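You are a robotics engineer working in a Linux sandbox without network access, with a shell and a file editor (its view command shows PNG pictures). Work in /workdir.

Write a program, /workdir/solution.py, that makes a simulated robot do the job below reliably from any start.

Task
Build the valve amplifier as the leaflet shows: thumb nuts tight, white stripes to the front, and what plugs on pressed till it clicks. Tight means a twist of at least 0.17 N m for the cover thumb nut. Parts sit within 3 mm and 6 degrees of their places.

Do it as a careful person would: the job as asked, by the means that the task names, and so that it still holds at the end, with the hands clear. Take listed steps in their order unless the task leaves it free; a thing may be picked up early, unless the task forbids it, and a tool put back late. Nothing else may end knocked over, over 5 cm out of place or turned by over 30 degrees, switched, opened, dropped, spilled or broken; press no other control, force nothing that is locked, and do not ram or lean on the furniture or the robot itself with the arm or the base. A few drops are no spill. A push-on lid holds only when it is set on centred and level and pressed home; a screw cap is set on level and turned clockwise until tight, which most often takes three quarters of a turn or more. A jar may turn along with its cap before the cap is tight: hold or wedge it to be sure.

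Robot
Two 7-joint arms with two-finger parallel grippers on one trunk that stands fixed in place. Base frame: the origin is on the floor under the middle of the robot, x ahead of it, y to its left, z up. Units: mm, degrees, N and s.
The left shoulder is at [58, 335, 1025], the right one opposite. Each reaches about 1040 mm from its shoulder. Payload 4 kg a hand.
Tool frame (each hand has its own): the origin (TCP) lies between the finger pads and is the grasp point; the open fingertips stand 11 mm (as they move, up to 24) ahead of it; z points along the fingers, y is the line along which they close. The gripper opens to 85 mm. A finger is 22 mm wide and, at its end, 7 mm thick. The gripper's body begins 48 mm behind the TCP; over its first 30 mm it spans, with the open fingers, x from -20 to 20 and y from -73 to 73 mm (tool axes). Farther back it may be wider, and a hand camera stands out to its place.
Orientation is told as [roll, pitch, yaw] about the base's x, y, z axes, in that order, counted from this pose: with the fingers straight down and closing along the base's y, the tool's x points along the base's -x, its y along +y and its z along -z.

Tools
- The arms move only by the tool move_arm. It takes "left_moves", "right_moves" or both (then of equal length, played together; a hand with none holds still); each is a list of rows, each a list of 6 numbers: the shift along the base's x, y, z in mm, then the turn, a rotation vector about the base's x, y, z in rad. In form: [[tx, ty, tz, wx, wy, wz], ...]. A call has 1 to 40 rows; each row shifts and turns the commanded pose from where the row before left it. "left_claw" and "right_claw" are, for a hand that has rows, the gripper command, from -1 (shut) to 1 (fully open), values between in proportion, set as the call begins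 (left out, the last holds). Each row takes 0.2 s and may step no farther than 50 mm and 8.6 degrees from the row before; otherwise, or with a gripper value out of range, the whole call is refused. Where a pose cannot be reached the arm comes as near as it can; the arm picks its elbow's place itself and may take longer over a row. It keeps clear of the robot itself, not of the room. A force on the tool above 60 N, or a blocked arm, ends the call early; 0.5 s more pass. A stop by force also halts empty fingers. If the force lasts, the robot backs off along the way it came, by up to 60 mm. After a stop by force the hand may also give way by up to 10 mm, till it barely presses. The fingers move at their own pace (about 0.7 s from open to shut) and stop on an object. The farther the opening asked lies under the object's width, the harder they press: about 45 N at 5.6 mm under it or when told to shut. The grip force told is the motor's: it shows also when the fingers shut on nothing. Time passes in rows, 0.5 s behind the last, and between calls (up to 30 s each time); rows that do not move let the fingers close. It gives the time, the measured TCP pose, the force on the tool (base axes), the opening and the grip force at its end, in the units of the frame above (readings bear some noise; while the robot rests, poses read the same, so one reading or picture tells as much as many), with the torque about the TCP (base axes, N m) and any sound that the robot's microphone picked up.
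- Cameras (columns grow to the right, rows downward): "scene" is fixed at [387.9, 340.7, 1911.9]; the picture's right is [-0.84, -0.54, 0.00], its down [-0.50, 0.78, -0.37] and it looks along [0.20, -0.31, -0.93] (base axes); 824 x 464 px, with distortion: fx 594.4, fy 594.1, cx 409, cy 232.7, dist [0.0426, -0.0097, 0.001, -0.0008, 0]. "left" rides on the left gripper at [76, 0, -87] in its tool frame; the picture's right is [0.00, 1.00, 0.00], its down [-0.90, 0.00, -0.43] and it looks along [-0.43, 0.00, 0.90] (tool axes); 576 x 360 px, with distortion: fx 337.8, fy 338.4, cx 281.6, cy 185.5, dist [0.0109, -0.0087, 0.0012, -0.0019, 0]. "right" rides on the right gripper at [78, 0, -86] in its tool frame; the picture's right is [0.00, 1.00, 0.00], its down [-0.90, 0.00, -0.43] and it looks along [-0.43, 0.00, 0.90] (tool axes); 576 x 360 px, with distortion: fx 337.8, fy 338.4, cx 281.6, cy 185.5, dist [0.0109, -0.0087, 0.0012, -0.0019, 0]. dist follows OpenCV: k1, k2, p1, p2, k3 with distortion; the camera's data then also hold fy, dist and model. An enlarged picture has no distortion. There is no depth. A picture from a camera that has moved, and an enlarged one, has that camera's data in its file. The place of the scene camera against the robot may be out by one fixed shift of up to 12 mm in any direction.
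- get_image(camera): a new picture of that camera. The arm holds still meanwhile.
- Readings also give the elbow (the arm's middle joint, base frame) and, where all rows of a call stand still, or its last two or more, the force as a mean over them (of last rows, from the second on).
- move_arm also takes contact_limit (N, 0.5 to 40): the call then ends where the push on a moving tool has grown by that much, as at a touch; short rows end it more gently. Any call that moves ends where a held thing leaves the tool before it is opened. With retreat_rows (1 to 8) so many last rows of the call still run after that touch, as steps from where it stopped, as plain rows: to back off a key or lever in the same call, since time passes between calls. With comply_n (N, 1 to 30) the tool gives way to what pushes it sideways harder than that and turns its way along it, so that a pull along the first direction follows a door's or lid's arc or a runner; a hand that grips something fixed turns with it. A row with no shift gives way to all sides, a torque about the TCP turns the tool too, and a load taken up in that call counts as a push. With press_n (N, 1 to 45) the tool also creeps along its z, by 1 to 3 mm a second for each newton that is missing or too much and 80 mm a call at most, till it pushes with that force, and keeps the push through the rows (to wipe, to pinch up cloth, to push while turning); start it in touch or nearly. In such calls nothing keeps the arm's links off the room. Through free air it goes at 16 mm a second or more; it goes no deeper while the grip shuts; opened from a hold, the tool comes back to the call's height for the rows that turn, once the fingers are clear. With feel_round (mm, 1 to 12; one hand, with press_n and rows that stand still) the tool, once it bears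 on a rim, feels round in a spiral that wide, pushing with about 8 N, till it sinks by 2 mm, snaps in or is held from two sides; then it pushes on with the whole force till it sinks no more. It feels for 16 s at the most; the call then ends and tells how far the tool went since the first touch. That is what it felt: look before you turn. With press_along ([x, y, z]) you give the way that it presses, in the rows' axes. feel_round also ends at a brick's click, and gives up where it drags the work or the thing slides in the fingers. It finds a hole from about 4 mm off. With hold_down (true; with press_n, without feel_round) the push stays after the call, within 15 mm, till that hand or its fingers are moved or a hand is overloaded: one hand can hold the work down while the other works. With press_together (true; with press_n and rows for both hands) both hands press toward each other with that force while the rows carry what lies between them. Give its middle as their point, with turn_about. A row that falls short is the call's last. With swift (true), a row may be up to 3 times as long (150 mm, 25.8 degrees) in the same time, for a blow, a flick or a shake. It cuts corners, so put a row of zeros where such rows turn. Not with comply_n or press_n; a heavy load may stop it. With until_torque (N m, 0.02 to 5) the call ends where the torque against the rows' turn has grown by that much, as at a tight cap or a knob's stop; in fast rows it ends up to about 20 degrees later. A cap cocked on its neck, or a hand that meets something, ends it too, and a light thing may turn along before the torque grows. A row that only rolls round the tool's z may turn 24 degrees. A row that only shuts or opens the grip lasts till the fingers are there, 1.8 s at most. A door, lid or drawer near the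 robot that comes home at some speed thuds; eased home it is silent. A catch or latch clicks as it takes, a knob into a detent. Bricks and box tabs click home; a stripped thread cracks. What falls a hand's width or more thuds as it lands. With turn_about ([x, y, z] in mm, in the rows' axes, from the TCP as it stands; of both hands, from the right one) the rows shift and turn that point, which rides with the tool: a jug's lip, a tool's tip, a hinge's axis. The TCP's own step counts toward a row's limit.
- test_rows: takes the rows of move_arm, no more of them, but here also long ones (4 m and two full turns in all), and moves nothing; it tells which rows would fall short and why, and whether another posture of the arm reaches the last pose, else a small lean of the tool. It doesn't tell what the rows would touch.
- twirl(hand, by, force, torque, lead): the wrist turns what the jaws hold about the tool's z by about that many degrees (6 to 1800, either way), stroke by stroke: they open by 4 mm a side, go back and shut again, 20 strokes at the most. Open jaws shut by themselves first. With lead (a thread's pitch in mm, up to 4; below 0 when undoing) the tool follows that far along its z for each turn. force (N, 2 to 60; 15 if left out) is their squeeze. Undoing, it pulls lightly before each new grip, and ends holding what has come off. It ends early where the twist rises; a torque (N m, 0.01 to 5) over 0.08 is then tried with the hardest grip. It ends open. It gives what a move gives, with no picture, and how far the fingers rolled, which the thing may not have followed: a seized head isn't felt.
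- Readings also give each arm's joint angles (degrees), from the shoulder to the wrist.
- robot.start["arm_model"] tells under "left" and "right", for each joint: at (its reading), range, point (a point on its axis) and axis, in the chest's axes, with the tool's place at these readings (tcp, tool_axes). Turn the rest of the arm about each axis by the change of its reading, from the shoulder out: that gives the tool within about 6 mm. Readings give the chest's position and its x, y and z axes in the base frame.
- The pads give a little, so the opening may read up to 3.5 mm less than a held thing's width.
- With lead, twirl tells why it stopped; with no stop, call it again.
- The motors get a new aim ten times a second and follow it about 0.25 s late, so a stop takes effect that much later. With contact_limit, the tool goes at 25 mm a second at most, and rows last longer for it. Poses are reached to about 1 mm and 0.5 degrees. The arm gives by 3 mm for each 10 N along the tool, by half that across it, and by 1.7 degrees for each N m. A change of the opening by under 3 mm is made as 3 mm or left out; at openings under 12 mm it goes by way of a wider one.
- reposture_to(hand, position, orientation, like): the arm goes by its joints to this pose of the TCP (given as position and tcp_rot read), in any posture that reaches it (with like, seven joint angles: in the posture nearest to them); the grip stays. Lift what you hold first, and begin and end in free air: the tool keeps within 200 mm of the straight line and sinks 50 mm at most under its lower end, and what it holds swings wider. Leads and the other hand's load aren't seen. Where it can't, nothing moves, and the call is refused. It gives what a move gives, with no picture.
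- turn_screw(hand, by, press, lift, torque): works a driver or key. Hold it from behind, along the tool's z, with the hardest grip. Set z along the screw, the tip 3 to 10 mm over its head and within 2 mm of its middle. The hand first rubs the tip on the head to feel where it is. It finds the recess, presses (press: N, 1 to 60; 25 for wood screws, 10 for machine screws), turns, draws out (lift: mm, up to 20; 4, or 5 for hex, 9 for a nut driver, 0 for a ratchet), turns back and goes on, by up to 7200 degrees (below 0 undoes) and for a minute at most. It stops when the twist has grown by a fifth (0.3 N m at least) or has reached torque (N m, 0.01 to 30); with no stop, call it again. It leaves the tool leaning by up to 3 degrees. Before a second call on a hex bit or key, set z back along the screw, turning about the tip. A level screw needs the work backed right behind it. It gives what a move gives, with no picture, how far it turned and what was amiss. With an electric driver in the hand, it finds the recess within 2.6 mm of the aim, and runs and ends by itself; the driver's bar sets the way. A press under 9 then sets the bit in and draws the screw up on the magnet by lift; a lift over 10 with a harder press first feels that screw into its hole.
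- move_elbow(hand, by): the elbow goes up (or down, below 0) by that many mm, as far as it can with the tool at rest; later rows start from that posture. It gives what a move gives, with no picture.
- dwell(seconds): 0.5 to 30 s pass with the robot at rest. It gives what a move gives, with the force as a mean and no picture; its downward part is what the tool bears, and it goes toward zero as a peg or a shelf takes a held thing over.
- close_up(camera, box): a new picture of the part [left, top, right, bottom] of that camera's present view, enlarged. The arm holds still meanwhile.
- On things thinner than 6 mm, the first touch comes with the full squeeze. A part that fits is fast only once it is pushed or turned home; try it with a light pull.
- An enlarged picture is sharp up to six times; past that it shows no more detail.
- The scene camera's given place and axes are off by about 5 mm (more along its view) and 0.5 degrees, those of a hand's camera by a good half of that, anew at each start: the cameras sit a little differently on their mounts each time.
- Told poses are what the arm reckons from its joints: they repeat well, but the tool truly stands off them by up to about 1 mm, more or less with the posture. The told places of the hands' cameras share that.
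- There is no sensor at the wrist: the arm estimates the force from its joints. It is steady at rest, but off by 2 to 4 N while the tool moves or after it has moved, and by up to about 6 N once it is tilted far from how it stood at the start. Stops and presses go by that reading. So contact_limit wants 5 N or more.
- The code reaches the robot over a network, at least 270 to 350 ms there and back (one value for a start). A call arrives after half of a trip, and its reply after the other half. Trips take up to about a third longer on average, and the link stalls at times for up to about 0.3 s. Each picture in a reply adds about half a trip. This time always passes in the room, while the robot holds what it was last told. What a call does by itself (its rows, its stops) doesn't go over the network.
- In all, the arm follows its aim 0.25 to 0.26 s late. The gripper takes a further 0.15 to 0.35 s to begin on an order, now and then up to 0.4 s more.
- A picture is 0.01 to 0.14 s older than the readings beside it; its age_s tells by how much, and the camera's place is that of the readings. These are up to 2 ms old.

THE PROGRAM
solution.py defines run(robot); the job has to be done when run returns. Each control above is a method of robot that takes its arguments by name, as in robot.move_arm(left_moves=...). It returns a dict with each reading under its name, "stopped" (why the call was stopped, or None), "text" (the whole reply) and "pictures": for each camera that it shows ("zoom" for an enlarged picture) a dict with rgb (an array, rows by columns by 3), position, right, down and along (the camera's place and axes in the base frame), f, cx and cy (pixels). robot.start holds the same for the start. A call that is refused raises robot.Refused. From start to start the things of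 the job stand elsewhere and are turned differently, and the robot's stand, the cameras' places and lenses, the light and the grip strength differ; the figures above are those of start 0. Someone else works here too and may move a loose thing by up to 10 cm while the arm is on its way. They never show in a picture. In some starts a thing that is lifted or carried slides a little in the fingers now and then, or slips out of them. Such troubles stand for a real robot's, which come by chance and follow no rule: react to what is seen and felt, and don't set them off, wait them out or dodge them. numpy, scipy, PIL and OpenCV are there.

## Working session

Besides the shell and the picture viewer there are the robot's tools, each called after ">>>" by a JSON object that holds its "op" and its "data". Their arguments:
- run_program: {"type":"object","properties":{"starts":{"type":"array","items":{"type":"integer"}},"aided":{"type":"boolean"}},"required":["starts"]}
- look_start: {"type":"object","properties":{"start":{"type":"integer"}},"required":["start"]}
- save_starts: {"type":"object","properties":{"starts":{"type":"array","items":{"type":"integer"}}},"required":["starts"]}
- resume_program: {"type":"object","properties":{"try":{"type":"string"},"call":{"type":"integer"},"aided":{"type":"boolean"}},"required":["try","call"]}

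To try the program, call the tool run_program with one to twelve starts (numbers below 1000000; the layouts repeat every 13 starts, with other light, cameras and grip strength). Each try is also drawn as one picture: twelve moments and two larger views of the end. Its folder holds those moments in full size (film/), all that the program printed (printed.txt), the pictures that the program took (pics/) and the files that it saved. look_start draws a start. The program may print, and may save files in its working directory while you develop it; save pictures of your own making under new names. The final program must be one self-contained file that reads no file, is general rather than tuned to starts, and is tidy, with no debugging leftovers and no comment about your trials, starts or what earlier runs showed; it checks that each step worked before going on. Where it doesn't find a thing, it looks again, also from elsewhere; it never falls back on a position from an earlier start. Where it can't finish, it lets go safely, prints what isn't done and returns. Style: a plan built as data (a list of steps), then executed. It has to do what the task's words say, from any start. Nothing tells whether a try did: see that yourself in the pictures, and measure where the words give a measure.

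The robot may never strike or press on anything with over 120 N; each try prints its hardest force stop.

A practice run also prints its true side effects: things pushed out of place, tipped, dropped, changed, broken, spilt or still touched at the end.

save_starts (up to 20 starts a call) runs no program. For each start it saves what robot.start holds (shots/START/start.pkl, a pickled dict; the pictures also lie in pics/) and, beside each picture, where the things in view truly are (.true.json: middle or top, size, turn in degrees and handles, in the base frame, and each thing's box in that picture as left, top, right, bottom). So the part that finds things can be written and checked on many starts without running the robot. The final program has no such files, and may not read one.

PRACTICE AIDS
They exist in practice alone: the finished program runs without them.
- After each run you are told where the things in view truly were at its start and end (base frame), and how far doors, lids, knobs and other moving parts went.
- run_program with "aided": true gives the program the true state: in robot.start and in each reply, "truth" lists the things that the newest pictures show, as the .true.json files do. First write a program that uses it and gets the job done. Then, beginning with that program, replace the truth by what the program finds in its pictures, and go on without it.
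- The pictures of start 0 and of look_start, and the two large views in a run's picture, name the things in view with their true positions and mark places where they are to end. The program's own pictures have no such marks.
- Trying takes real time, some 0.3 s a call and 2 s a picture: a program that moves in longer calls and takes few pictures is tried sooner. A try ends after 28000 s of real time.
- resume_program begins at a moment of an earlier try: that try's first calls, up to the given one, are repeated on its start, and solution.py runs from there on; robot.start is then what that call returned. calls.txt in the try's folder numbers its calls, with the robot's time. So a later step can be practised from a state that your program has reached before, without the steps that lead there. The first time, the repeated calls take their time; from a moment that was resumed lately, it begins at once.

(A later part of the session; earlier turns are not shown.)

```bash
cd /workdir; cat src/53_find.py
```

```text
# ---------------------------------------------------------------------------
# Finding things by their colours
# ---------------------------------------------------------------------------

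def tones(rgb):
    """Brightness and two hues, on a scale on which they vary evenly."""
    r, g, b = np.log(np.maximum(rgb, 0) + 25).T
    return (r + g + b) / 3, r - g, g - b


def likelihoods(rgb, names=MATERIAL):
    """For each material, the log-likelihood that each of these pixels shows it."""
    seen, odds = tones(rgb), np.full((len(names), len(rgb)), -2.5, np.float32)
    for row, name in zip(odds, names):
        for rank, look in enumerate(np.float32(LOOKS[name])):
            misfit = sum(((value - usual) / spread) ** 2 for value, usual, spread in zip(seen, tones(look[:3]), look[3:]))
            np.maximum(row, -np.log(look[3:]).sum() - 3.5 * np.log1p(misfit / 4) - min(rank, 1), out=row)
    return odds


def colour_balance(views):
    """The factors that give the mat its usual colour in the pictures of one camera."""
    rgb = np.vstack([view.rgb[::5, ::5].reshape(-1, 3) for view in views])
    usual = PALETTE[MATERIAL["mat"]]

    def mat_pixels(balance):
        odds = likelihoods(rgb * balance, ("mat", "table", "plate"))
        return (odds[0] > np.maximum(odds[1:].max(0), 5)) & (rgb @ balance > 330), odds.max(0).sum()

    trials = np.float32([np.exp(light + np.array([red, 0, blue])) for light in (-0.3, -0.15, 0, 0.15, 0.3)
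                         for red in (-0.1, -0.05, 0, 0.05, 0.1) for blue in (-0.16, -0.08, 0, 0.08, 0.16)])
    balance = max(trials, key=lambda trial: mat_pixels(trial)[1])
    for _ in range(3):
        mat = mat_pixels(balance)[0]
        balance = usual / np.median(rgb[mat], axis=0) if mat.mean() > 0.02 else balance
    return balance


class Evidence:
    """What the pixels of a view look like, against what is so far believed to be in each."""

    def __init__(self, view):
        self.view, self.eye = view, view.eye.astype(np.float32)
        self.size = (view.size + 1) // 2
        self.odds = likelihoods(view.rgb[::2, ::2].reshape(-1, 3))
        self.rays = view.rays(2 * np.indices(self.size[::-1])[::-1].reshape(2, -1).T)
        self.masked = np.isfinite(trace(view.hands, view.eye, self.rays)[0]).reshape(self.size[::-1])
        self.begin()

    def begin(self, scene=None):
        """Believes in bare ground and in what the scene holds. The hands and foreign things tell nothing."""
        odds = self.odds[[MATERIAL["mat"], MATERIAL["table"]]]
        self.believed, self.depth = odds.max(0), np.full(len(self.rays), 5000, np.float32)
        blind = ndimage.binary_dilation(self.masked, iterations=3).ravel()
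        if scene:
            drop = (scene.table.pose[2, 3] - self.eye[2]) / np.minimum(self.rays[:, 2:], -1e-3)
            spots = cells(self.eye + drop * self.rays)
            blind |= scene.foreign[spots]
            self.believed = np.select([scene.off_mat[spots] < -12, scene.off_mat[spots] > 15], odds, self.believed)
            for body in [scene.chassis, *scene.things]:
                self.explain(body)
        self.depth[blind] = 0

    def locate(self, points):
        """The flat index of the pixel of each point, and whether the view holds it."""
        p = (points - self.eye) @ self.view.pose[:3, :3].astype(np.float32)
        scale = np.float32(self.view.f / 2) / np.maximum(p[..., 2], 1)
        u, v = ((p[..., k] * scale + np.float32(self.view.centre[k] / 2 + 1.5)).astype(np.int32) - 1 for k in (0, 1))
        inside = (u >= 0) & (u < self.size[0]) & (v >= 0) & (v < self.size[1])
        return (v * self.size[0] + u) * inside, inside

    def explain(self, body):
        """Takes the body as found."""
        depth, material, _ = trace([body], self.view.eye, self.rays)
        nearer = np.flatnonzero(depth < self.depth)
        self.depth[nearer], self.believed[nearer] = depth[nearer], self.odds[material[nearer], nearer]

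    def gain(self, shape, poses, spacing):
        """For each pose: how much better a shape there explains the view (log-likelihood by mm2)."""
        gains = np.zeros(len(poses), np.float32)
        near = np.flatnonzero(self.view.shows(self.view.project(poses[:, :3, 3]), -40))
        points, normals, materials, areas = shape.skin(spacing)
        for chunk in np.array_split(near, 1 + len(near) * len(points) // 300000):
            places = carried(poses[chunk], points)
            index, inside = self.locate(places)
            to_eye = np.einsum("kij,ki->kj", poses[chunk, :3, :3], self.eye - poses[chunk, :3, 3])
            span = np.sqrt(np.einsum("knj,knj->kn", places - self.eye, places - self.eye))
            facing = (to_eye @ normals.T - np.sum(points * normals, 1)) / span
            weight = np.maximum(facing, 0) * areas * (inside & (span < self.depth[index] + 2))
            weight *= (points[:, 2] >= 0) | (poses[chunk, 2, 2, None] < 0.8)  # pins stand in a holder
            odds = self.odds[materials, index] - self.believed[index]
            gains[chunk] = np.sum(weight * odds.clip(np.float32(-3.5) + 2 * SHINY[materials], 5), 1)
        return gains


def total_gain(evidence, shape, poses, spacing):
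    return sum(one.gain(shape, np.asarray(poses), spacing) for one in evidence)


def climb(evidence, body, spacing, steps):
    """Moves a body uphill in its gain, by steps of (shift, lift, yaw, tilt). Gives its pose."""
    T = body.pose
    for step in steps:
        sizes = np.r_[step[0], step[0], step[1], np.radians([step[3], step[3], step[2]])]
        moves = [move for move in np.vstack([np.diag(sizes), -np.diag(sizes)]) if move.any()]
        for _ in range(5):
            poses = [T] + [twist(move, apply(T, body.shape.middle)) @ T for move in moves]
            gains = total_gain(evidence, body.shape, poses, spacing)
            if gains[1:].max() <= gains[0]:
                break
            T = poses[gains.argmax()]
    return T


def seen_as(evidence, materials, height):
    """For each view and each cell of the map at this height: its likeness to these materials, and whether it shows."""
    places = np.dstack([MAP_PLACES, np.broadcast_to(height, MAP_SIZE)]).astype(np.float32)
    odds, shown = [], []
    for one in evidence:
        index, inside = one.locate(places)
        odds.append(np.stack([one.odds[MATERIAL[name], index] for name in materials]))
        shown.append(inside & (one.depth[index] > 0))
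    return np.stack(odds, 1), np.stack(shown)


def opened(mask, radius):
    return cv2.morphologyEx(mask.astype(np.uint8), cv2.MORPH_OPEN, disc(radius)) > 0


def find_chassis(evidence, table):
    """The chassis as these views show it, or None."""
    height = table + MAT_THICKNESS + PLATE_HEIGHT
    (plate, mat), shown = seen_as(evidence, ("plate", "mat"), height)
    votes = np.sum(shown * np.where(plate > np.maximum(mat, 2), 1, -1), 0) > 0
    crowd = cv2.GaussianBlur(votes.astype(np.float32), (0, 0), 70 / CELL)
    middle = np.r_[MAP_PLACES.reshape(-1, 2)[crowd.argmax()], height]
    poses = np.array([offset @ shift(middle) @ turn(Z, yaw) for offset in lattice((45, 45, 0), 15)
                      for yaw in range(0, 180, 6)])
    start = poses[total_gain(evidence, CHASSIS, poses, 22).argmax()]
    views, fits = [one.view for one in evidence], []
    for T in (start, start @ turn(Z, 180)):
        T = climb(evidence, Body(CHASSIS, T), 9, [(8, 0, 3, 0), (4, 4, 1.5, 0), (2, 2, 0.7, 0)])
        fits.append(fit_edges(views, Body(CHASSIS, T), belief((6, 6, 6), (0.02, 0.02, 3)), reaches=(4, 2.5, 1.5), spacing=5))
    best = max(fits, key=lambda fit: fit.support)
    return Body(CHASSIS, best.pose) if best.support > 0.4 else None


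def camera_turns(groups, chassis):
    """For each group of views, the turn of its camera about the fingers with which all agree on the chassis."""
    size = 6 + 3 * len(groups)
    normal, right = np.eye(size) / np.radians(0.3) ** 2, np.zeros(size)
    normal[:6, :6] = belief(20, (0.03, 0.03, 5))
    for number, views in enumerate(groups):
        for view in views:
            fit = fit_edges([view], chassis, belief(6, 1), reaches=(4, 2.5, 1.5, 1), spacing=4)
            if fit.support > 0.5 and fit.count > 60:
                R, J = view.pose[:3, :3], np.eye(6, size)
                lever = chassis.middle - view.hands[0].pose[:3, 3]
                J[:, 6 + 3 * number:9 + 3 * number] = -np.vstack([np.cross(R.T, lever).T, R])
                weight = np.linalg.inv(np.linalg.inv(fit.information + belief(20, 5)) + np.linalg.inv(belief(0.7, 0.1)))
                normal += J.T @ weight @ J
                right += J.T @ weight @ motion(chassis.pose, fit.pose, chassis.middle)
    return np.linalg.solve(normal, right)[6:].reshape(-1, 3)


def best_span(coordinates, scores):
    """The stretch of a coordinate over which the scores add up to most, and that sum."""
    order = np.argsort(coordinates)
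    sums = np.cumsum(scores[order])
    end = np.argmax(sums - np.minimum.accumulate(sums))
    begin = np.argmin(sums[:end + 1])
    return coordinates[order[[begin, end]]], sums[end] - sums[begin]


def find_mat(evidence, table):
    """The mat as a body, and the map of where bare table or mat shows."""
    (mat, wood), shown = seen_as(evidence, ("mat", "table"), table + MAT_THICKNESS)
    votes = np.sum(shown * (np.maximum(mat, wood) > 2) * np.clip(mat - wood, -2, 1), 0)[::2, ::2]
    places, votes, options = MAP_PLACES[::2, ::2][votes != 0], votes[votes != 0], []
    for yaw in range(-10, 11):
        along = places @ turn(Z, yaw)[:2, :2]
        spans = np.array([[-np.inf, np.inf], np.median(along[votes > 0, 1]) + np.array([-250, 250])])
        for k in (0, 1, 0):
            within = (spans[1 - k, 0] <= along[:, 1 - k]) & (along[:, 1 - k] <= spans[1 - k, 1])
            spans[k], total = best_span(along[within, k], votes[within])
        options.append((total, yaw, spans))
    _, yaw, spans = max(options, key=lambda option: option[0])
    slab = Shape(boxes=[((*spans[:, 0] - [0, 2], 0), (*spans[:, 1] + [2, 0], MAT_THICKNESS), "bore", "mat")])
    return Body(slab, shift(0, 0, table) @ turn(Z, yaw)), opened(np.any(shown & (wood > 2), 0), 4)


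@dataclass(eq=False)
class Thing(Body):
    """A loose or mounted thing. Its shape is the plain one for as long as its stripe has not been seen."""
    kind: Kind = None
    mounted: bool = False

    @property
    def upright(self):
        return lean(self.pose) < 35

    @property
    def read(self):
        return self.shape is self.kind.shape

    def lies_like(self, other):
        return np.linalg.norm(self.middle - other.middle) < 4 and self.pose[:3, 2] @ other.pose[:3, 2] > 0.99


class Scene:
    """What is known of the table and of all that stands on it."""

    def __init__(self, evidence, chassis):
        self.chassis, self.things = chassis, []
        table = chassis.pose[2, 3] - PLATE_HEIGHT - MAT_THICKNESS
        self.mat, wood = find_mat(evidence, table)
        self.table = Body(Shape(boxes=[((0, -1000, -20), (1500, 1000, 0), "table", "table")]), shift(0, 0, table))
        spots = apply(inverse(self.mat.pose), np.dstack([MAP_PLACES, np.zeros(MAP_SIZE)]))
        self.off_mat = np.maximum(self.mat.shape.low - spots, spots - self.mat.shape.high)[..., :2].max(-1)
        self.ground = (table + MAT_THICKNESS * (self.off_mat < 1)).astype(np.float32)
        patches, _ = ndimage.label(opened(~wood & (self.off_mat > 0), 36))
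        self.foreign = (patches > 0) & (np.bincount(patches.ravel())[patches] > (150 / CELL) ** 2)  # clutter or floor
        behind = (spots[..., 0] > self.mat.shape.high[0] + 8) & ~wood
        self.foreign = ndimage.binary_dilation(self.foreign, iterations=40, mask=self.foreign | behind)
        clutter = self.foreign & (MAP_PLACES[..., 0] > self.mat.middle[0])
        self.barrier = self.ground + np.minimum(2 * CELL * ndimage.distance_transform_edt(clutter), 250).astype(np.float32)
        self.range = self.off_mat + 1000 * ndimage.binary_erosion(self.foreign, disc(12))  # how far out things lie

    def bodies(self, *but):
        return [self.chassis, self.mat, self.table, *(thing for thing in self.things if thing not in but)]

    def terrain(self, *but, extra=()):
        return Terrain(self.barrier, [self.chassis, *extra, *(thing for thing in self.things if thing not in but)])

    def move_chassis(self, T):
        """Takes the chassis to be at this pose, with all that is on it."""
        moved = T @ inverse(self.chassis.pose)
        for body in [self.chassis, *(thing for thing in self.things if thing.mounted)]:
            body.pose = moved @ body.pose

    def seated(self, seat):
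        """The thing that is mounted on a seat of the chassis, or None."""
        return next((thing for thing in self.things if thing.mounted and distance(thing.pose, self.chassis.pose @ seat) < 15), None)

    def floor(self, points):
        """The height of the table, the mat or the chassis' plate under these points."""
        on_plate = np.all(np.abs(apply(inverse(self.chassis.pose), points)[..., :2]) < CHASSIS.high[:2], -1)
        return np.where(on_plate, self.chassis.pose[2, 3], self.ground[cells(points)])

    def settled(self, thing):
        """The thing's pose if it rests on level ground, else the pose that it has; and how far to trust it."""
        axis = thing.pose[:3, 2]
        rest = Z * np.sign(axis[2]) if abs(axis[2]) > 0.7 else unit(axis * [1, 1, 0])
        T = twist(np.r_[0, 0, 0, swing(axis, rest)], thing.middle) @ thing.pose
        points = apply(T, thing.kind.shape.hull(4))
        in_ring = thing.kind.plug and thing.upright
        foot = T[2, 3] - RING_HEIGHT if in_ring else points[:, 2].min()
        contact = points[points[:, 2] < points[:, 2].min() + 3.5]
        heights = self.floor(np.vstack([contact + 4 * way for way in (X, Y, -X, -Y)]))
        rough = heights.max() > self.ground.max() + 1 or np.ptp(heights) > 1 or (foot - heights[0] > 7 and not in_ring)
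        if rough or (thing.kind.shape is COVER and rest[2] == 0):
            return thing.pose, belief(4, (7, 7, 12))
        tilt = 0.4 if rest[2] else 2.5
        return shift(0, 0, heights[0] - foot) @ T, belief((4, 4, 0.5), (tilt, tilt, 12))

    def fit(self, thing, views, reach=4.5, extra=()):
        """The fit of a thing that lies within this reach of where it is thought to be."""
        (T, prior), others = self.settled(thing), [*self.bodies(thing), *extra]
        T = slide_to_edges(views, Body(thing.shape, T), lattice((reach, reach, 0), 1.5), others)
        return fit_edges(views, Body(thing.shape, T), prior, others, (2.5, 1.5, 0.8))

    def seeds(self, evidence, within):
        """Spots at which the views see something that they don't explain."""
        places = np.dstack([MAP_PLACES, self.ground])[::2, ::2]
        places[..., 2] = self.floor(places) + 8
        votes = np.zeros(places.shape[:2], np.float32)
        for one in evidence:
            index, inside = one.locate(places.astype(np.float32))
            strange = (one.odds.max(0) - one.believed > 1.5)[index]
            votes += inside * (np.linalg.norm(places - one.eye, axis=2) < one.depth[index]) * (2.0 * strange - 0.99)
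        busy = cv2.GaussianBlur((votes > 0).astype(np.float32), (0, 0), 2.2) > 0.22
        return (places - 8 * Z)[busy & (self.range[::2, ::2] < within) & (np.indices(busy.shape).sum(0) % 2 == 0)]

    def guesses(self, evidence, kind, spots):
        """Distinct poses at which a thing of this kind may be."""
        shape, rests = kind.shape.plain, np.array(kind.rests(), np.float32)
        poses = np.tile(rests, (len(spots), 1, 1, 1))
        poses[..., :3, 3] += spots[:, None]
        gains = total_gain(evidence, shape, poses.reshape(-1, 4, 4), shape.radius / 2.2).reshape(poses.shape[:2])
        leading = (gains >= np.sort(gains)[:, -min(3, len(rests)), None]) & (gains > 0.3 * kind.least_gain)
        poses = poses[leading | ((np.abs(rests[:, 2, 2]) > 0.9) & (gains > -kind.least_gain))]
        gains = total_gain(evidence, shape, poses, min(shape.radius / 4.5, 8))
        poses, distinct = poses[np.argsort(-gains)[:np.sum(gains > 0.7 * kind.least_gain)]], []
        middles = carried(poses, shape.middle[None])[:, 0]
        while len(poses):
            distinct.append(poses[0].astype(float))
            apart = np.linalg.norm(middles - middles[0], axis=1) > 0.35 * shape.radius + 4
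            other = apart | (poses[:, :3, 2] @ poses[0, :3, 2] < 0.8)
            poses, middles = poses[other], middles[other]
        return distinct + [self.chassis.pose @ seat for seat in kind.seats]

    def clashes(self, thing):
        """Whether a thing would lie well inside another."""
        points = apply(thing.pose, thing.kind.shape.skin(5)[0])
        others = [other for other in self.things if not (other.kind.name == "ring" and thing.kind.plug and thing.upright)]
        if not any(distance(thing.pose, self.chassis.pose @ seat) < 15 for seat in thing.kind.seats):
            others.append(self.chassis)
        return any(np.mean(other.gap(points) < -3) > 0.1 for other in others
                   if np.linalg.norm(other.middle - thing.middle) < other.shape.radius + thing.shape.radius)

    def lacking(self, kind):
        return kind.count - sum(thing.kind is kind for thing in self.things)

    def ring_under(self, thing):
        """The ring in which a plug must stand, if it is not yet known."""
        foot = np.r_[thing.pose[:2, 3], self.ground[cells(thing.pose[:3, 3])]]
        known = any(other.shape is RING and np.linalg.norm(other.pose[:3, 3] - foot) < 15 for other in self.things)
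        stands = thing.kind.plug and thing.upright and thing.pose[2, 3] < foot[2] + 2 * RING_HEIGHT
        return [Thing(RING, shift(foot), KINDS["ring"])] if stands and not known else []

    def search(self, evidence, within=220):
        """Adds the things that are lacking. Colours propose each, and its edges must bear it out."""
        for one in evidence:
            one.begin(self)
        views, spots = [one.view for one in evidence], self.seeds(evidence, within)
        sought, queue, tick, merits = list(filter(self.lacking, KINDS.values())), [], itertools.count(), {}

        def offer(thing, stage, trust):
            gain = total_gain(evidence, thing.shape, [thing.pose], thing.shape.radius / 7)[0]
            if gain * max(trust, 1) > thing.kind.least_gain:
                heapq.heappush(queue, (-gain * trust, next(tick), thing, stage, trust, len(self.things)))

        for kind in sought:
            for T in self.guesses(evidence, kind, spots):
                offer(Thing(kind.shape.plain, T, kind), "guessed", 1.3)
        while queue:
            score, _, thing, stage, trust, known_then = heapq.heappop(queue)
            if self.lacking(thing.kind) < -1:
                continue
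            if known_then < len(self.things):
                offer(thing, stage, trust)
            elif stage == "guessed":
                free = 0 if thing.upright and thing.kind.plug or not thing.kind.radius else 1
                thing.pose = climb(evidence, thing, thing.shape.radius / 6, [(3, 0, 8, 0), (1.5, 2 * free, 4, 6 * free)])
                offer(thing, "placed", 1.0)
            elif self.clashes(thing):
                continue
            elif stage in ("placed", "rival"):
                fit = self.fit(thing, views)
                thing.pose = fit.pose
                if fit.support > 0.5 and fit.count > 8:
                    offer(thing, "borne out", fit.support ** 2)
                    if stage == "placed" and thing.kind.plug:
                        for kind in (kind for kind in sought if kind.plug and kind is not thing.kind):
                            offer(Thing(kind.shape.plain, thing.pose, kind), "rival", 1.0)
            else:
                for new in [thing, *self.ring_under(thing)]:
                    merits[new] = -score * trust
                    self.things.append(new)
                    for one in evidence:
                        one.explain(new)
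        for thing in sorted(merits, key=merits.get):
            if self.lacking(thing.kind) < 0:
                self.things.remove(thing)
```

```bash
cd /workdir; cat src/54_look.py src/55_hand.py
```

```text
# ---------------------------------------------------------------------------
# Looking closely at things that are known
# ---------------------------------------------------------------------------

def around(point, radius):
    return point + radius * np.vstack([np.eye(3), -np.eye(3)])


def in_sight(view, points, bodies):
    """Which of these points the view holds, with none of the bodies in front of them."""
    nearest = trace([*bodies, *view.hands], view.eye, unit(points - view.eye))[0]
    return view.shows(view.project(points)) & (nearest > np.linalg.norm(points - view.eye, axis=1) - 1.5)


def sighting(view, body, others):
    """The share of a body's near side that shows, and how much more its colours are its own than the ground's."""
    points, normals, materials, areas = body.shape.skin(max(2.5, body.shape.radius / 9))
    points, normals = apply(body.pose, points), normals @ body.pose[:3, :3].T
    weight = areas * np.maximum(np.sum(unit(view.eye - points) * normals, 1), 0)
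    shown = weight * in_sight(view, points, [body, *others])
    odds = likelihoods(view.sample(view.project(points)))
    ground = odds[[MATERIAL[name] for name in ("mat", "table", "plate")]].max(0)
    gains = np.clip(odds[materials, np.arange(len(points))] - ground, -3.5, 5)
    return shown.sum() / weight.sum(), shown @ gains / max(shown.sum(), 1e-6)


def find_stripe(view, shape, T, others):
    """The pose, turned about its axis till the stripe lies where the view shows it; None if it shows none."""
    low, high = map(np.array, shape.marks[-1][:2])
    on_top = high[2] - low[2] < 1
    line = np.linspace(low, high, 12)[1:-1] * [0, 1, 1]
    yaws = np.arange(0, 360, 1.5)
    poses = np.array([T @ turn(Z, yaw) for yaw in yaws])
    points = carried(poses, line).astype(float)
    to_eye = unit(view.eye - points[:, 0])
    across, facing, along = np.einsum("ki,kij->jk", to_eye, poses[:, :3, :3] * [1, -1, 1])
    square_on = along > 0.4 if on_top else facing > np.maximum(0.2, 0.7 * np.abs(across))
    shown = ((along if on_top else facing) > 0.1)[:, None] & in_sight(view, points.reshape(-1, 3), [Body(shape, T), *others]).reshape(len(yaws), -1)
    lanes = [view.sample(view.project(carried(poses, line + x * X))).min(-1)
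             for x in (-high[0] - 1.1, -high[0] / 2, high[0] / 2, high[0] + 1.1)]
    contrast = np.minimum(lanes[1], lanes[2]) - np.maximum(lanes[0], lanes[3])
    scores = np.sum(contrast * shown, 1) / np.maximum(shown.sum(1), 5)
    log('stripe', round(scores.max()), square_on[scores.argmax()], shown[scores.argmax()].sum(), np.sort(scores[np.abs(wrap(yaws - yaws[scores.argmax()])) > 20])[-1].round())  #DEV
    if scores.max() < 30 or not square_on[scores.argmax()]:
        return None
    offsets = wrap(yaws - yaws[scores.argmax()])
    weights = np.maximum(scores - scores.max() / 2, 0) * (np.abs(offsets) < 12)
    T = poses[scores.argmax()] @ turn(Z, weights @ offsets / weights.sum())
    return fit_edges([view], Body(shape, T), belief(0.3, (0.3, 0.3, 2), T[:3, :3]), others, (0.8, 0.5), 1.0).pose


def read_stripe(view, thing, others):
    """Turns a thing to its stripe if the view shows that. A knob shows by it which of its ends is the top."""
    flipped = thing.pose @ turn(X, 180, thing.shape.middle)
    for T in [thing.pose] + [flipped] * (not thing.kind.plug):
        T = find_stripe(view, thing.kind.shape, T, others)
        if T is not None:
            thing.pose, thing.shape = T, thing.kind.shape
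            return True
    return False


def review(scene, views, target=None):
    """Refits the loose things that these views show well, and seeks those that are lacking. Gives those seen."""
    confirmed, doubted = [], {}
    for thing in [thing for thing in scene.things if not thing.mounted]:
        others, sought = scene.bodies(thing), thing is target
        sights = {view: sighting(view, thing, others) for view in views if view.holds(thing)}
        showing = [view for view in sights if sights[view][0] > (0.2 if sought else 0.7)]
        if showing:
            fit, in_place = scene.fit(thing, showing, 7.5 if sought else 3), max(sights[view][1] for view in showing)
            likeness = max(sighting(view, Body(thing.shape, fit.pose), others)[1] for view in showing)
            log('review', sought, thing.kind.name, round(lean(fit.pose)), thing.middle, apply(fit.pose, thing.shape.middle) - thing.middle, round(fit.support, 2), fit.count, round(likeness, 1), round(in_place, 1))  #DEV
            expected = sought and distance(fit.pose, thing.pose) < 3 and likeness > 1
            if fit.support > (0.45 if expected else 0.62) and likeness > 0.5:
                thing.pose = fit.pose
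                confirmed.append(thing)
            elif thing.kind.seats and (sought or in_place < -0.5):
                doubted[thing] = in_place
    scene.things = [thing for thing in scene.things if thing not in doubted]
    found = []
    if any(scene.lacking(kind) for kind in KINDS.values() if kind.seats):
        known = len(scene.things)
        scene.search([Evidence(view) for view in views])
        found = scene.things[known:]
        log('searched', [(t.kind.name, t.middle.round(), round(lean(t.pose))) for t in found])  #DEV
    for thing, likeness in doubted.items():
        again = next((new for new in found if new.kind is thing.kind and new in scene.things and thing.lies_like(new)), None)
        if again:
            thing.pose = shift(again.middle - thing.middle) @ thing.pose
            scene.things[scene.things.index(again)] = thing
            confirmed.append(thing)
        elif likeness > 1 and thing is not target and scene.lacking(thing.kind) > 0 and not scene.clashes(thing):
            scene.things.append(thing)
    return confirmed + found


def squared(kind, grasp):
    """The grasp once the fingers have closed, which centres the thing and lays its sides flat on the pads."""
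    T = inverse(grasp)
    jaws = T[1, :3]
    flat = np.eye(3)[np.abs(jaws).argmax()] * np.sign(jaws[np.abs(jaws).argmax()]) if kind.shape is COVER else jaws * [1, 1, 0]
    pivot = apply(T, kind.shape.middle)
    T = twist(np.r_[0, -pivot[1], 0, swing(T[:3, :3] @ unit(flat), Y)], pivot) @ T
    return inverse(T)


def fit_held(view, thing, others):
    """The fit of a thing between the fingers. It may have slid along the pads, or turned between them."""
    tool = view.hands[0].pose
    axes = np.c_[np.cross(tool[:3, 1], thing.pose[:3, 2]), tool[:3, 1], thing.pose[:3, 2]]
    still = fit_edges([view], thing, belief(0.7, (0.7, 1.2, 1.5), axes), others, (1.5, 1, 0.6), 1.5)
    pads = apply(tool, 12 * Z)
    motions = [slide @ turn(tool[:3, 1], angle, pads) for slide in lattice((9, 0, 13.5), 1.5, axes) for angle in range(-16, 17, 4)]
    T = slide_to_edges([view], thing, motions, others)
    slid = fit_edges([view], Body(thing.shape, T), belief((2, 0.7, 2), (0.7, 4, 3), axes), others, (2, 1, 0.6), 1.5)
    log('held', *[x for f in (still, slid) for x in (round(f.support, 2), f.count, motion(thing.pose, f.pose, thing.middle).reshape(2, 3) @ axes * [[1], [57.3]])])  #DEV
    return slid if slid.count > 1.1 * still.count + 3 and slid.support > still.support + 0.06 else still


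def follow_chassis(view, scene, extra=()):
    """Refits the chassis close to where it is thought to be. Tells whether the view leaves no doubt that it is there."""
    others = [body for body in scene.bodies() if body is not scene.chassis] + list(extra)
    level = raised(scene.chassis.pose, scene.ground.max() + PLATE_HEIGHT - scene.chassis.pose[2, 3])
    fit = fit_edges([view], Body(CHASSIS, level), belief((3, 3, 0.8), (0.01, 0.01, 0.7)), others, (4, 2, 1, 0.6), 3.0)
    log('chassis', round(fit.support, 2), fit.count, motion(scene.chassis.pose, fit.pose, scene.chassis.middle) * [1, 1, 1, 57, 57, 57])  #DEV
    if fit.support > 0.45 and fit.count > 30:
        scene.move_chassis(fit.pose)
    return fit.support > 0.35


# ---------------------------------------------------------------------------
# One hand: its readings, its moves and its camera
# ---------------------------------------------------------------------------

class Trouble(Exception):
    """A step did not go as it should; it may be tried again."""


class Link:
    """The robot, with its newest readings, and whether something was heard to click home and not come off since."""

    def __init__(self, robot):
        self.robot, self.readings, self.clicked = robot, dict(robot.start), False

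    def call(self, name, **arguments):
        try:
            reply = getattr(self.robot, name)(**arguments)
        except self.robot.Refused as refusal:
            raise Trouble(f"{name} was refused: {refusal}") from refusal
        self.readings.update(reply)
        heard = " ".join(line for line in reply["text"].splitlines() if line.startswith("heard"))
        for sound in re.findall("snap|click|pop", heard):
            self.clicked = sound != "pop"
        note(self, name, arguments, reply)  #DEV
        return reply


class Hand:
    SIGHT = unit([0, -0.19, 1])  # in the camera's frame: the middle of what it sees above the fingers

    def __init__(self, link, name):
        self.link, self.name = link, name
        start = link.robot.start
        self.side = 1 if name == "left" else -1
        self.arm = Kinematics(start["arm_model"][name], pose(np.transpose(start["chest axes"]), start["chest position"]))
        self.lens = View(link.call("get_image", camera=name)["pictures"][name])
        self.told_mount = self.mount = inverse(self.pose) @ self.lens.told  # the camera in the tool frame
        self.balance = np.ones(3, np.float32)
        self.aim, self.parked = self.pose, False
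        self.retreat = np.array([380, 380 * self.side, 1300])

    def reading(self, what):
        return np.array(self.link.readings[f"{self.name}_{what}"], float)

    @property
    def pose(self):
        R = Rotation.from_euler("xyz", self.reading("tcp_rot"), degrees=True).as_matrix()
        return pose(R @ FINGERS_DOWN, self.reading("position"))

    @property
    def width(self):
        return float(self.reading("width"))

    @property
    def joints(self):
        return self.reading("joint angles")

    def follow(self, path, width=None, **options):
        """Moves through these poses, one a row; the fingers set out for the width as it begins."""
        if width is not None:
            options[f"{self.name}_claw"] = float(np.clip(width / 42.5 - 1, -1, 1))
        for first in range(0, len(path), 40):
            poses = [self.aim, *path[first:first + 40]]
            rows = [np.r_[B[:3, 3] - A[:3, 3], rotvec(B[:3, :3] @ A[:3, :3].T)].tolist()
                    for A, B in zip(poses, poses[1:])]
            reply = self.link.call("move_arm", **{f"{self.name}_moves": rows}, **options)
            moved(self, poses, reply, options)  #DEV
            self.aim = self.pose if reply["stopped"] or "press_n" in options else poses[-1]
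            if reply["stopped"]:
                break
        return reply

    def move(self, *goals, step=45.0, **options):
        """Moves in straight lines through the goals."""
        path = [T for A, B in zip((self.aim, *goals), goals) for T in blend(A, B, step=step)]
        return self.follow(path, **options)

    def grip(self, width):
        return self.follow([self.aim], width=width)

    def push(self, force, **options):
        """Presses down with this force, which stays on."""
        return self.follow([self.aim] * 3, press_n=force, press_along=[0, 0, -1], **options)

    def ease_off(self):
        """Takes off most of the push that the hand has on something below it."""
        if self.reading("force")[2] > 11:
            self.push(6)

    def rise(self, height):
        """Goes straight up into free air. A push that was still on leaves it short at first."""
        goal = raised(self.aim, height)
        stopped = self.move(goal, step=20)["stopped"]
        if not stopped and self.off(goal, 3):
            self.aim = self.pose
            self.move(goal, step=20)
        return not stopped

    def off(self, goal, slack):
        return distance(self.pose, goal) > slack or angle_between(self.pose, goal) > 0.6 * slack

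    def route(self, goal, terrain, load):
        """The rows to the goal, rolling whichever way the wrist can, with their ease and the last posture."""
        routes = []
        for long_way in (False, True):
            path = terrain.arch(self.aim, goal, load, long_way)
            joints, ease = self.arm.follow(self.joints, path)
            routes.append((path, ease, joints))
            if ease > 5:
                break
        return max(routes, key=lambda route: route[1])

    def strain(self, *goals):
        """A cost for the way to a goal and on to a second: for long rolls, changes of posture and joint stops."""
        cost, joints, here = 0.0, self.joints, self.aim
        for goal, posture_cost in zip(goals, (4, 25)):
            over = shift(70 * Z) @ goal
            for long_way in (False, True):
                reached, ease = self.arm.follow(joints, [*blend(here, over, long_way, 70, 15), goal, over])
                if ease > 5:
                    cost += 1.5 * long_way + max(15 - ease, 0) / 3
                    break
            else:
                postures, ease = self.arm.postures([over])
                cost, reached = cost + posture_cost, postures.reshape(-1, 7)[ease.argmax()]
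            joints, here = reached, over
        return cost

    def travel(self, goal, terrain, load, width=None):
        """Goes through free air, by way of a change of posture if the goal asks for one."""
        for slack in (3.5, 7):
            path, ease, _ = self.route(goal, terrain, load)
            if ease < 1:
                self.change_posture(goal, terrain, load)
                path = terrain.arch(self.aim, goal, load)
            stopped = self.follow(path, width)["stopped"]
            if stopped:
                raise Trouble(f"the {self.name} hand did not get through: {stopped}")
            if not self.off(goal, slack):
                return
            self.aim = self.pose
        raise Trouble(f"the {self.name} hand fell short")

    def change_posture(self, goal, terrain, load):
        """Draws back, and takes the posture from which the goal is easiest to reach."""
        postures, ease = self.arm.postures([goal])
        if ease.max() < 1:
            raise Trouble(f"a pose is out of the {self.name} hand's reach")
        before, after = (pose(T[:3, :3], self.retreat + 230 * T[:3, 2]) for T in (self.aim, goal))
        if self.aim[0, 3] > 520 or self.aim[2, 3] < 1000:
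            self.follow(terrain.arch(self.aim, before, load))
        like, _ = self.arm.follow(postures.reshape(-1, 7)[ease.argmax()], terrain.arch(goal, after, load))
        rotation = Rotation.from_matrix(after[:3, :3] @ FINGERS_DOWN).as_euler("xyz", degrees=True)
        self.link.call("reposture_to", hand=self.name, position=after[:3, 3].tolist(), orientation=rotation.tolist(),
                       like=np.clip(like, *self.arm.limits.T).tolist())
        self.aim = self.pose

    def facing(self, T, target, span):
        """The tool's pose, turned like T, from which the camera sees the target at this distance."""
        return shift(target - apply(T @ self.mount, span * self.SIGHT)) @ T

    def vantages(self, target, span, towards):
        """The poses from which the camera sees the target from this direction."""
        down = pose(FINGERS_DOWN)
        T = twist(np.r_[0, 0, 0, swing((down @ self.mount)[:3, :3] @ self.SIGHT, -towards)], np.zeros(3)) @ down
        return np.array([self.facing(turn(towards, roll) @ T, target, span) for roll in range(0, 360, 30)])

    def sees(self, point, span):
        """Whether a point is in the camera's view, above the fingers and within this distance."""
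        x, y, z = apply(inverse(self.pose @ self.mount), point)
        return 0 < z < span and abs(x) < 0.7 * z and -0.45 * z < y < 0.35 * z

    def close_up(self, box):
        view = View(self.link.call("close_up", camera=self.name, box=box)["pictures"]["zoom"])
        view.rgb, view.tool, view.width = view.rgb * self.balance, self.pose, self.width
        self.locate(view)
        keep(self, view)  #DEV
        return view

    def locate(self, view):
        """Places a view and the hand in it. The camera's told pose is steadier than the tool's."""
        tool = view.told @ inverse(self.told_mount)
        view.pose = tool @ self.mount
        view.hands = [Body(gripper(round(np.clip(view.width + 2, 0, 85))), tool)]

    def picture(self, points):
        """An enlarged picture that holds these points. Later moves start from where it shows the hand to be."""
        self.lens.pose = self.pose @ self.mount
        pixels, size = self.lens.project(points), self.lens.size
        half = size / 2 * np.clip((np.ptp(pixels, axis=0) / size).max(), 1 / 6, 1)
        middle = np.clip((pixels.min(0) + pixels.max(0)) / 2, half, size - half)
        view = self.close_up(np.round(np.r_[middle - half, middle + half]).astype(int).tolist())
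        self.aim = view.hands[0].pose
        return view

    def panorama(self):
        """Two pictures that hold all that the camera sees above the fingers."""
        width, height = self.lens.size.tolist()
        return [self.close_up([int(left * width), 0, int((left + 0.69) * width), int(0.69 * height)]) for left in (0, 0.31)]

    def calibrate(self, views):
        """Finds the camera's true place against the fingers, which must be half open, and its colour balance."""
        mounts = np.array([self.told_mount] + [inverse(view.tool) @ view.told for view in views])
        self.told_mount = pose(Rotation.from_matrix(mounts[:, :3, :3]).mean().as_matrix(), mounts[:, :3, 3].mean(0))
        self.balance = colour_balance(views)
        pads = pad_edges(self.width)
        view = self.picture(apply(self.pose, [(11, y, z) for y in (-44, 44) for z in (-22, 32)]))
        view.pose, view.hands = self.told_mount, []
        T = slide_to_edges([view], Body(pads, np.eye(4)), lattice((8, 8, 11), 1.5, self.told_mount[:3, :3]))
        fit = fit_edges([view], Body(pads, T), belief(4, 0.001), reaches=(1.5, 1, 0.5, 0.5), spacing=1)
        log('fingers', self.name, round(fit.support, 2), fit.pose[:3, 3], self.balance)  #DEV
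        self.mount = inverse(fit.pose) @ self.told_mount if fit.support > 0.5 else self.told_mount
        for view in views:
            view.rgb = view.rgb * self.balance
            self.locate(view)
```

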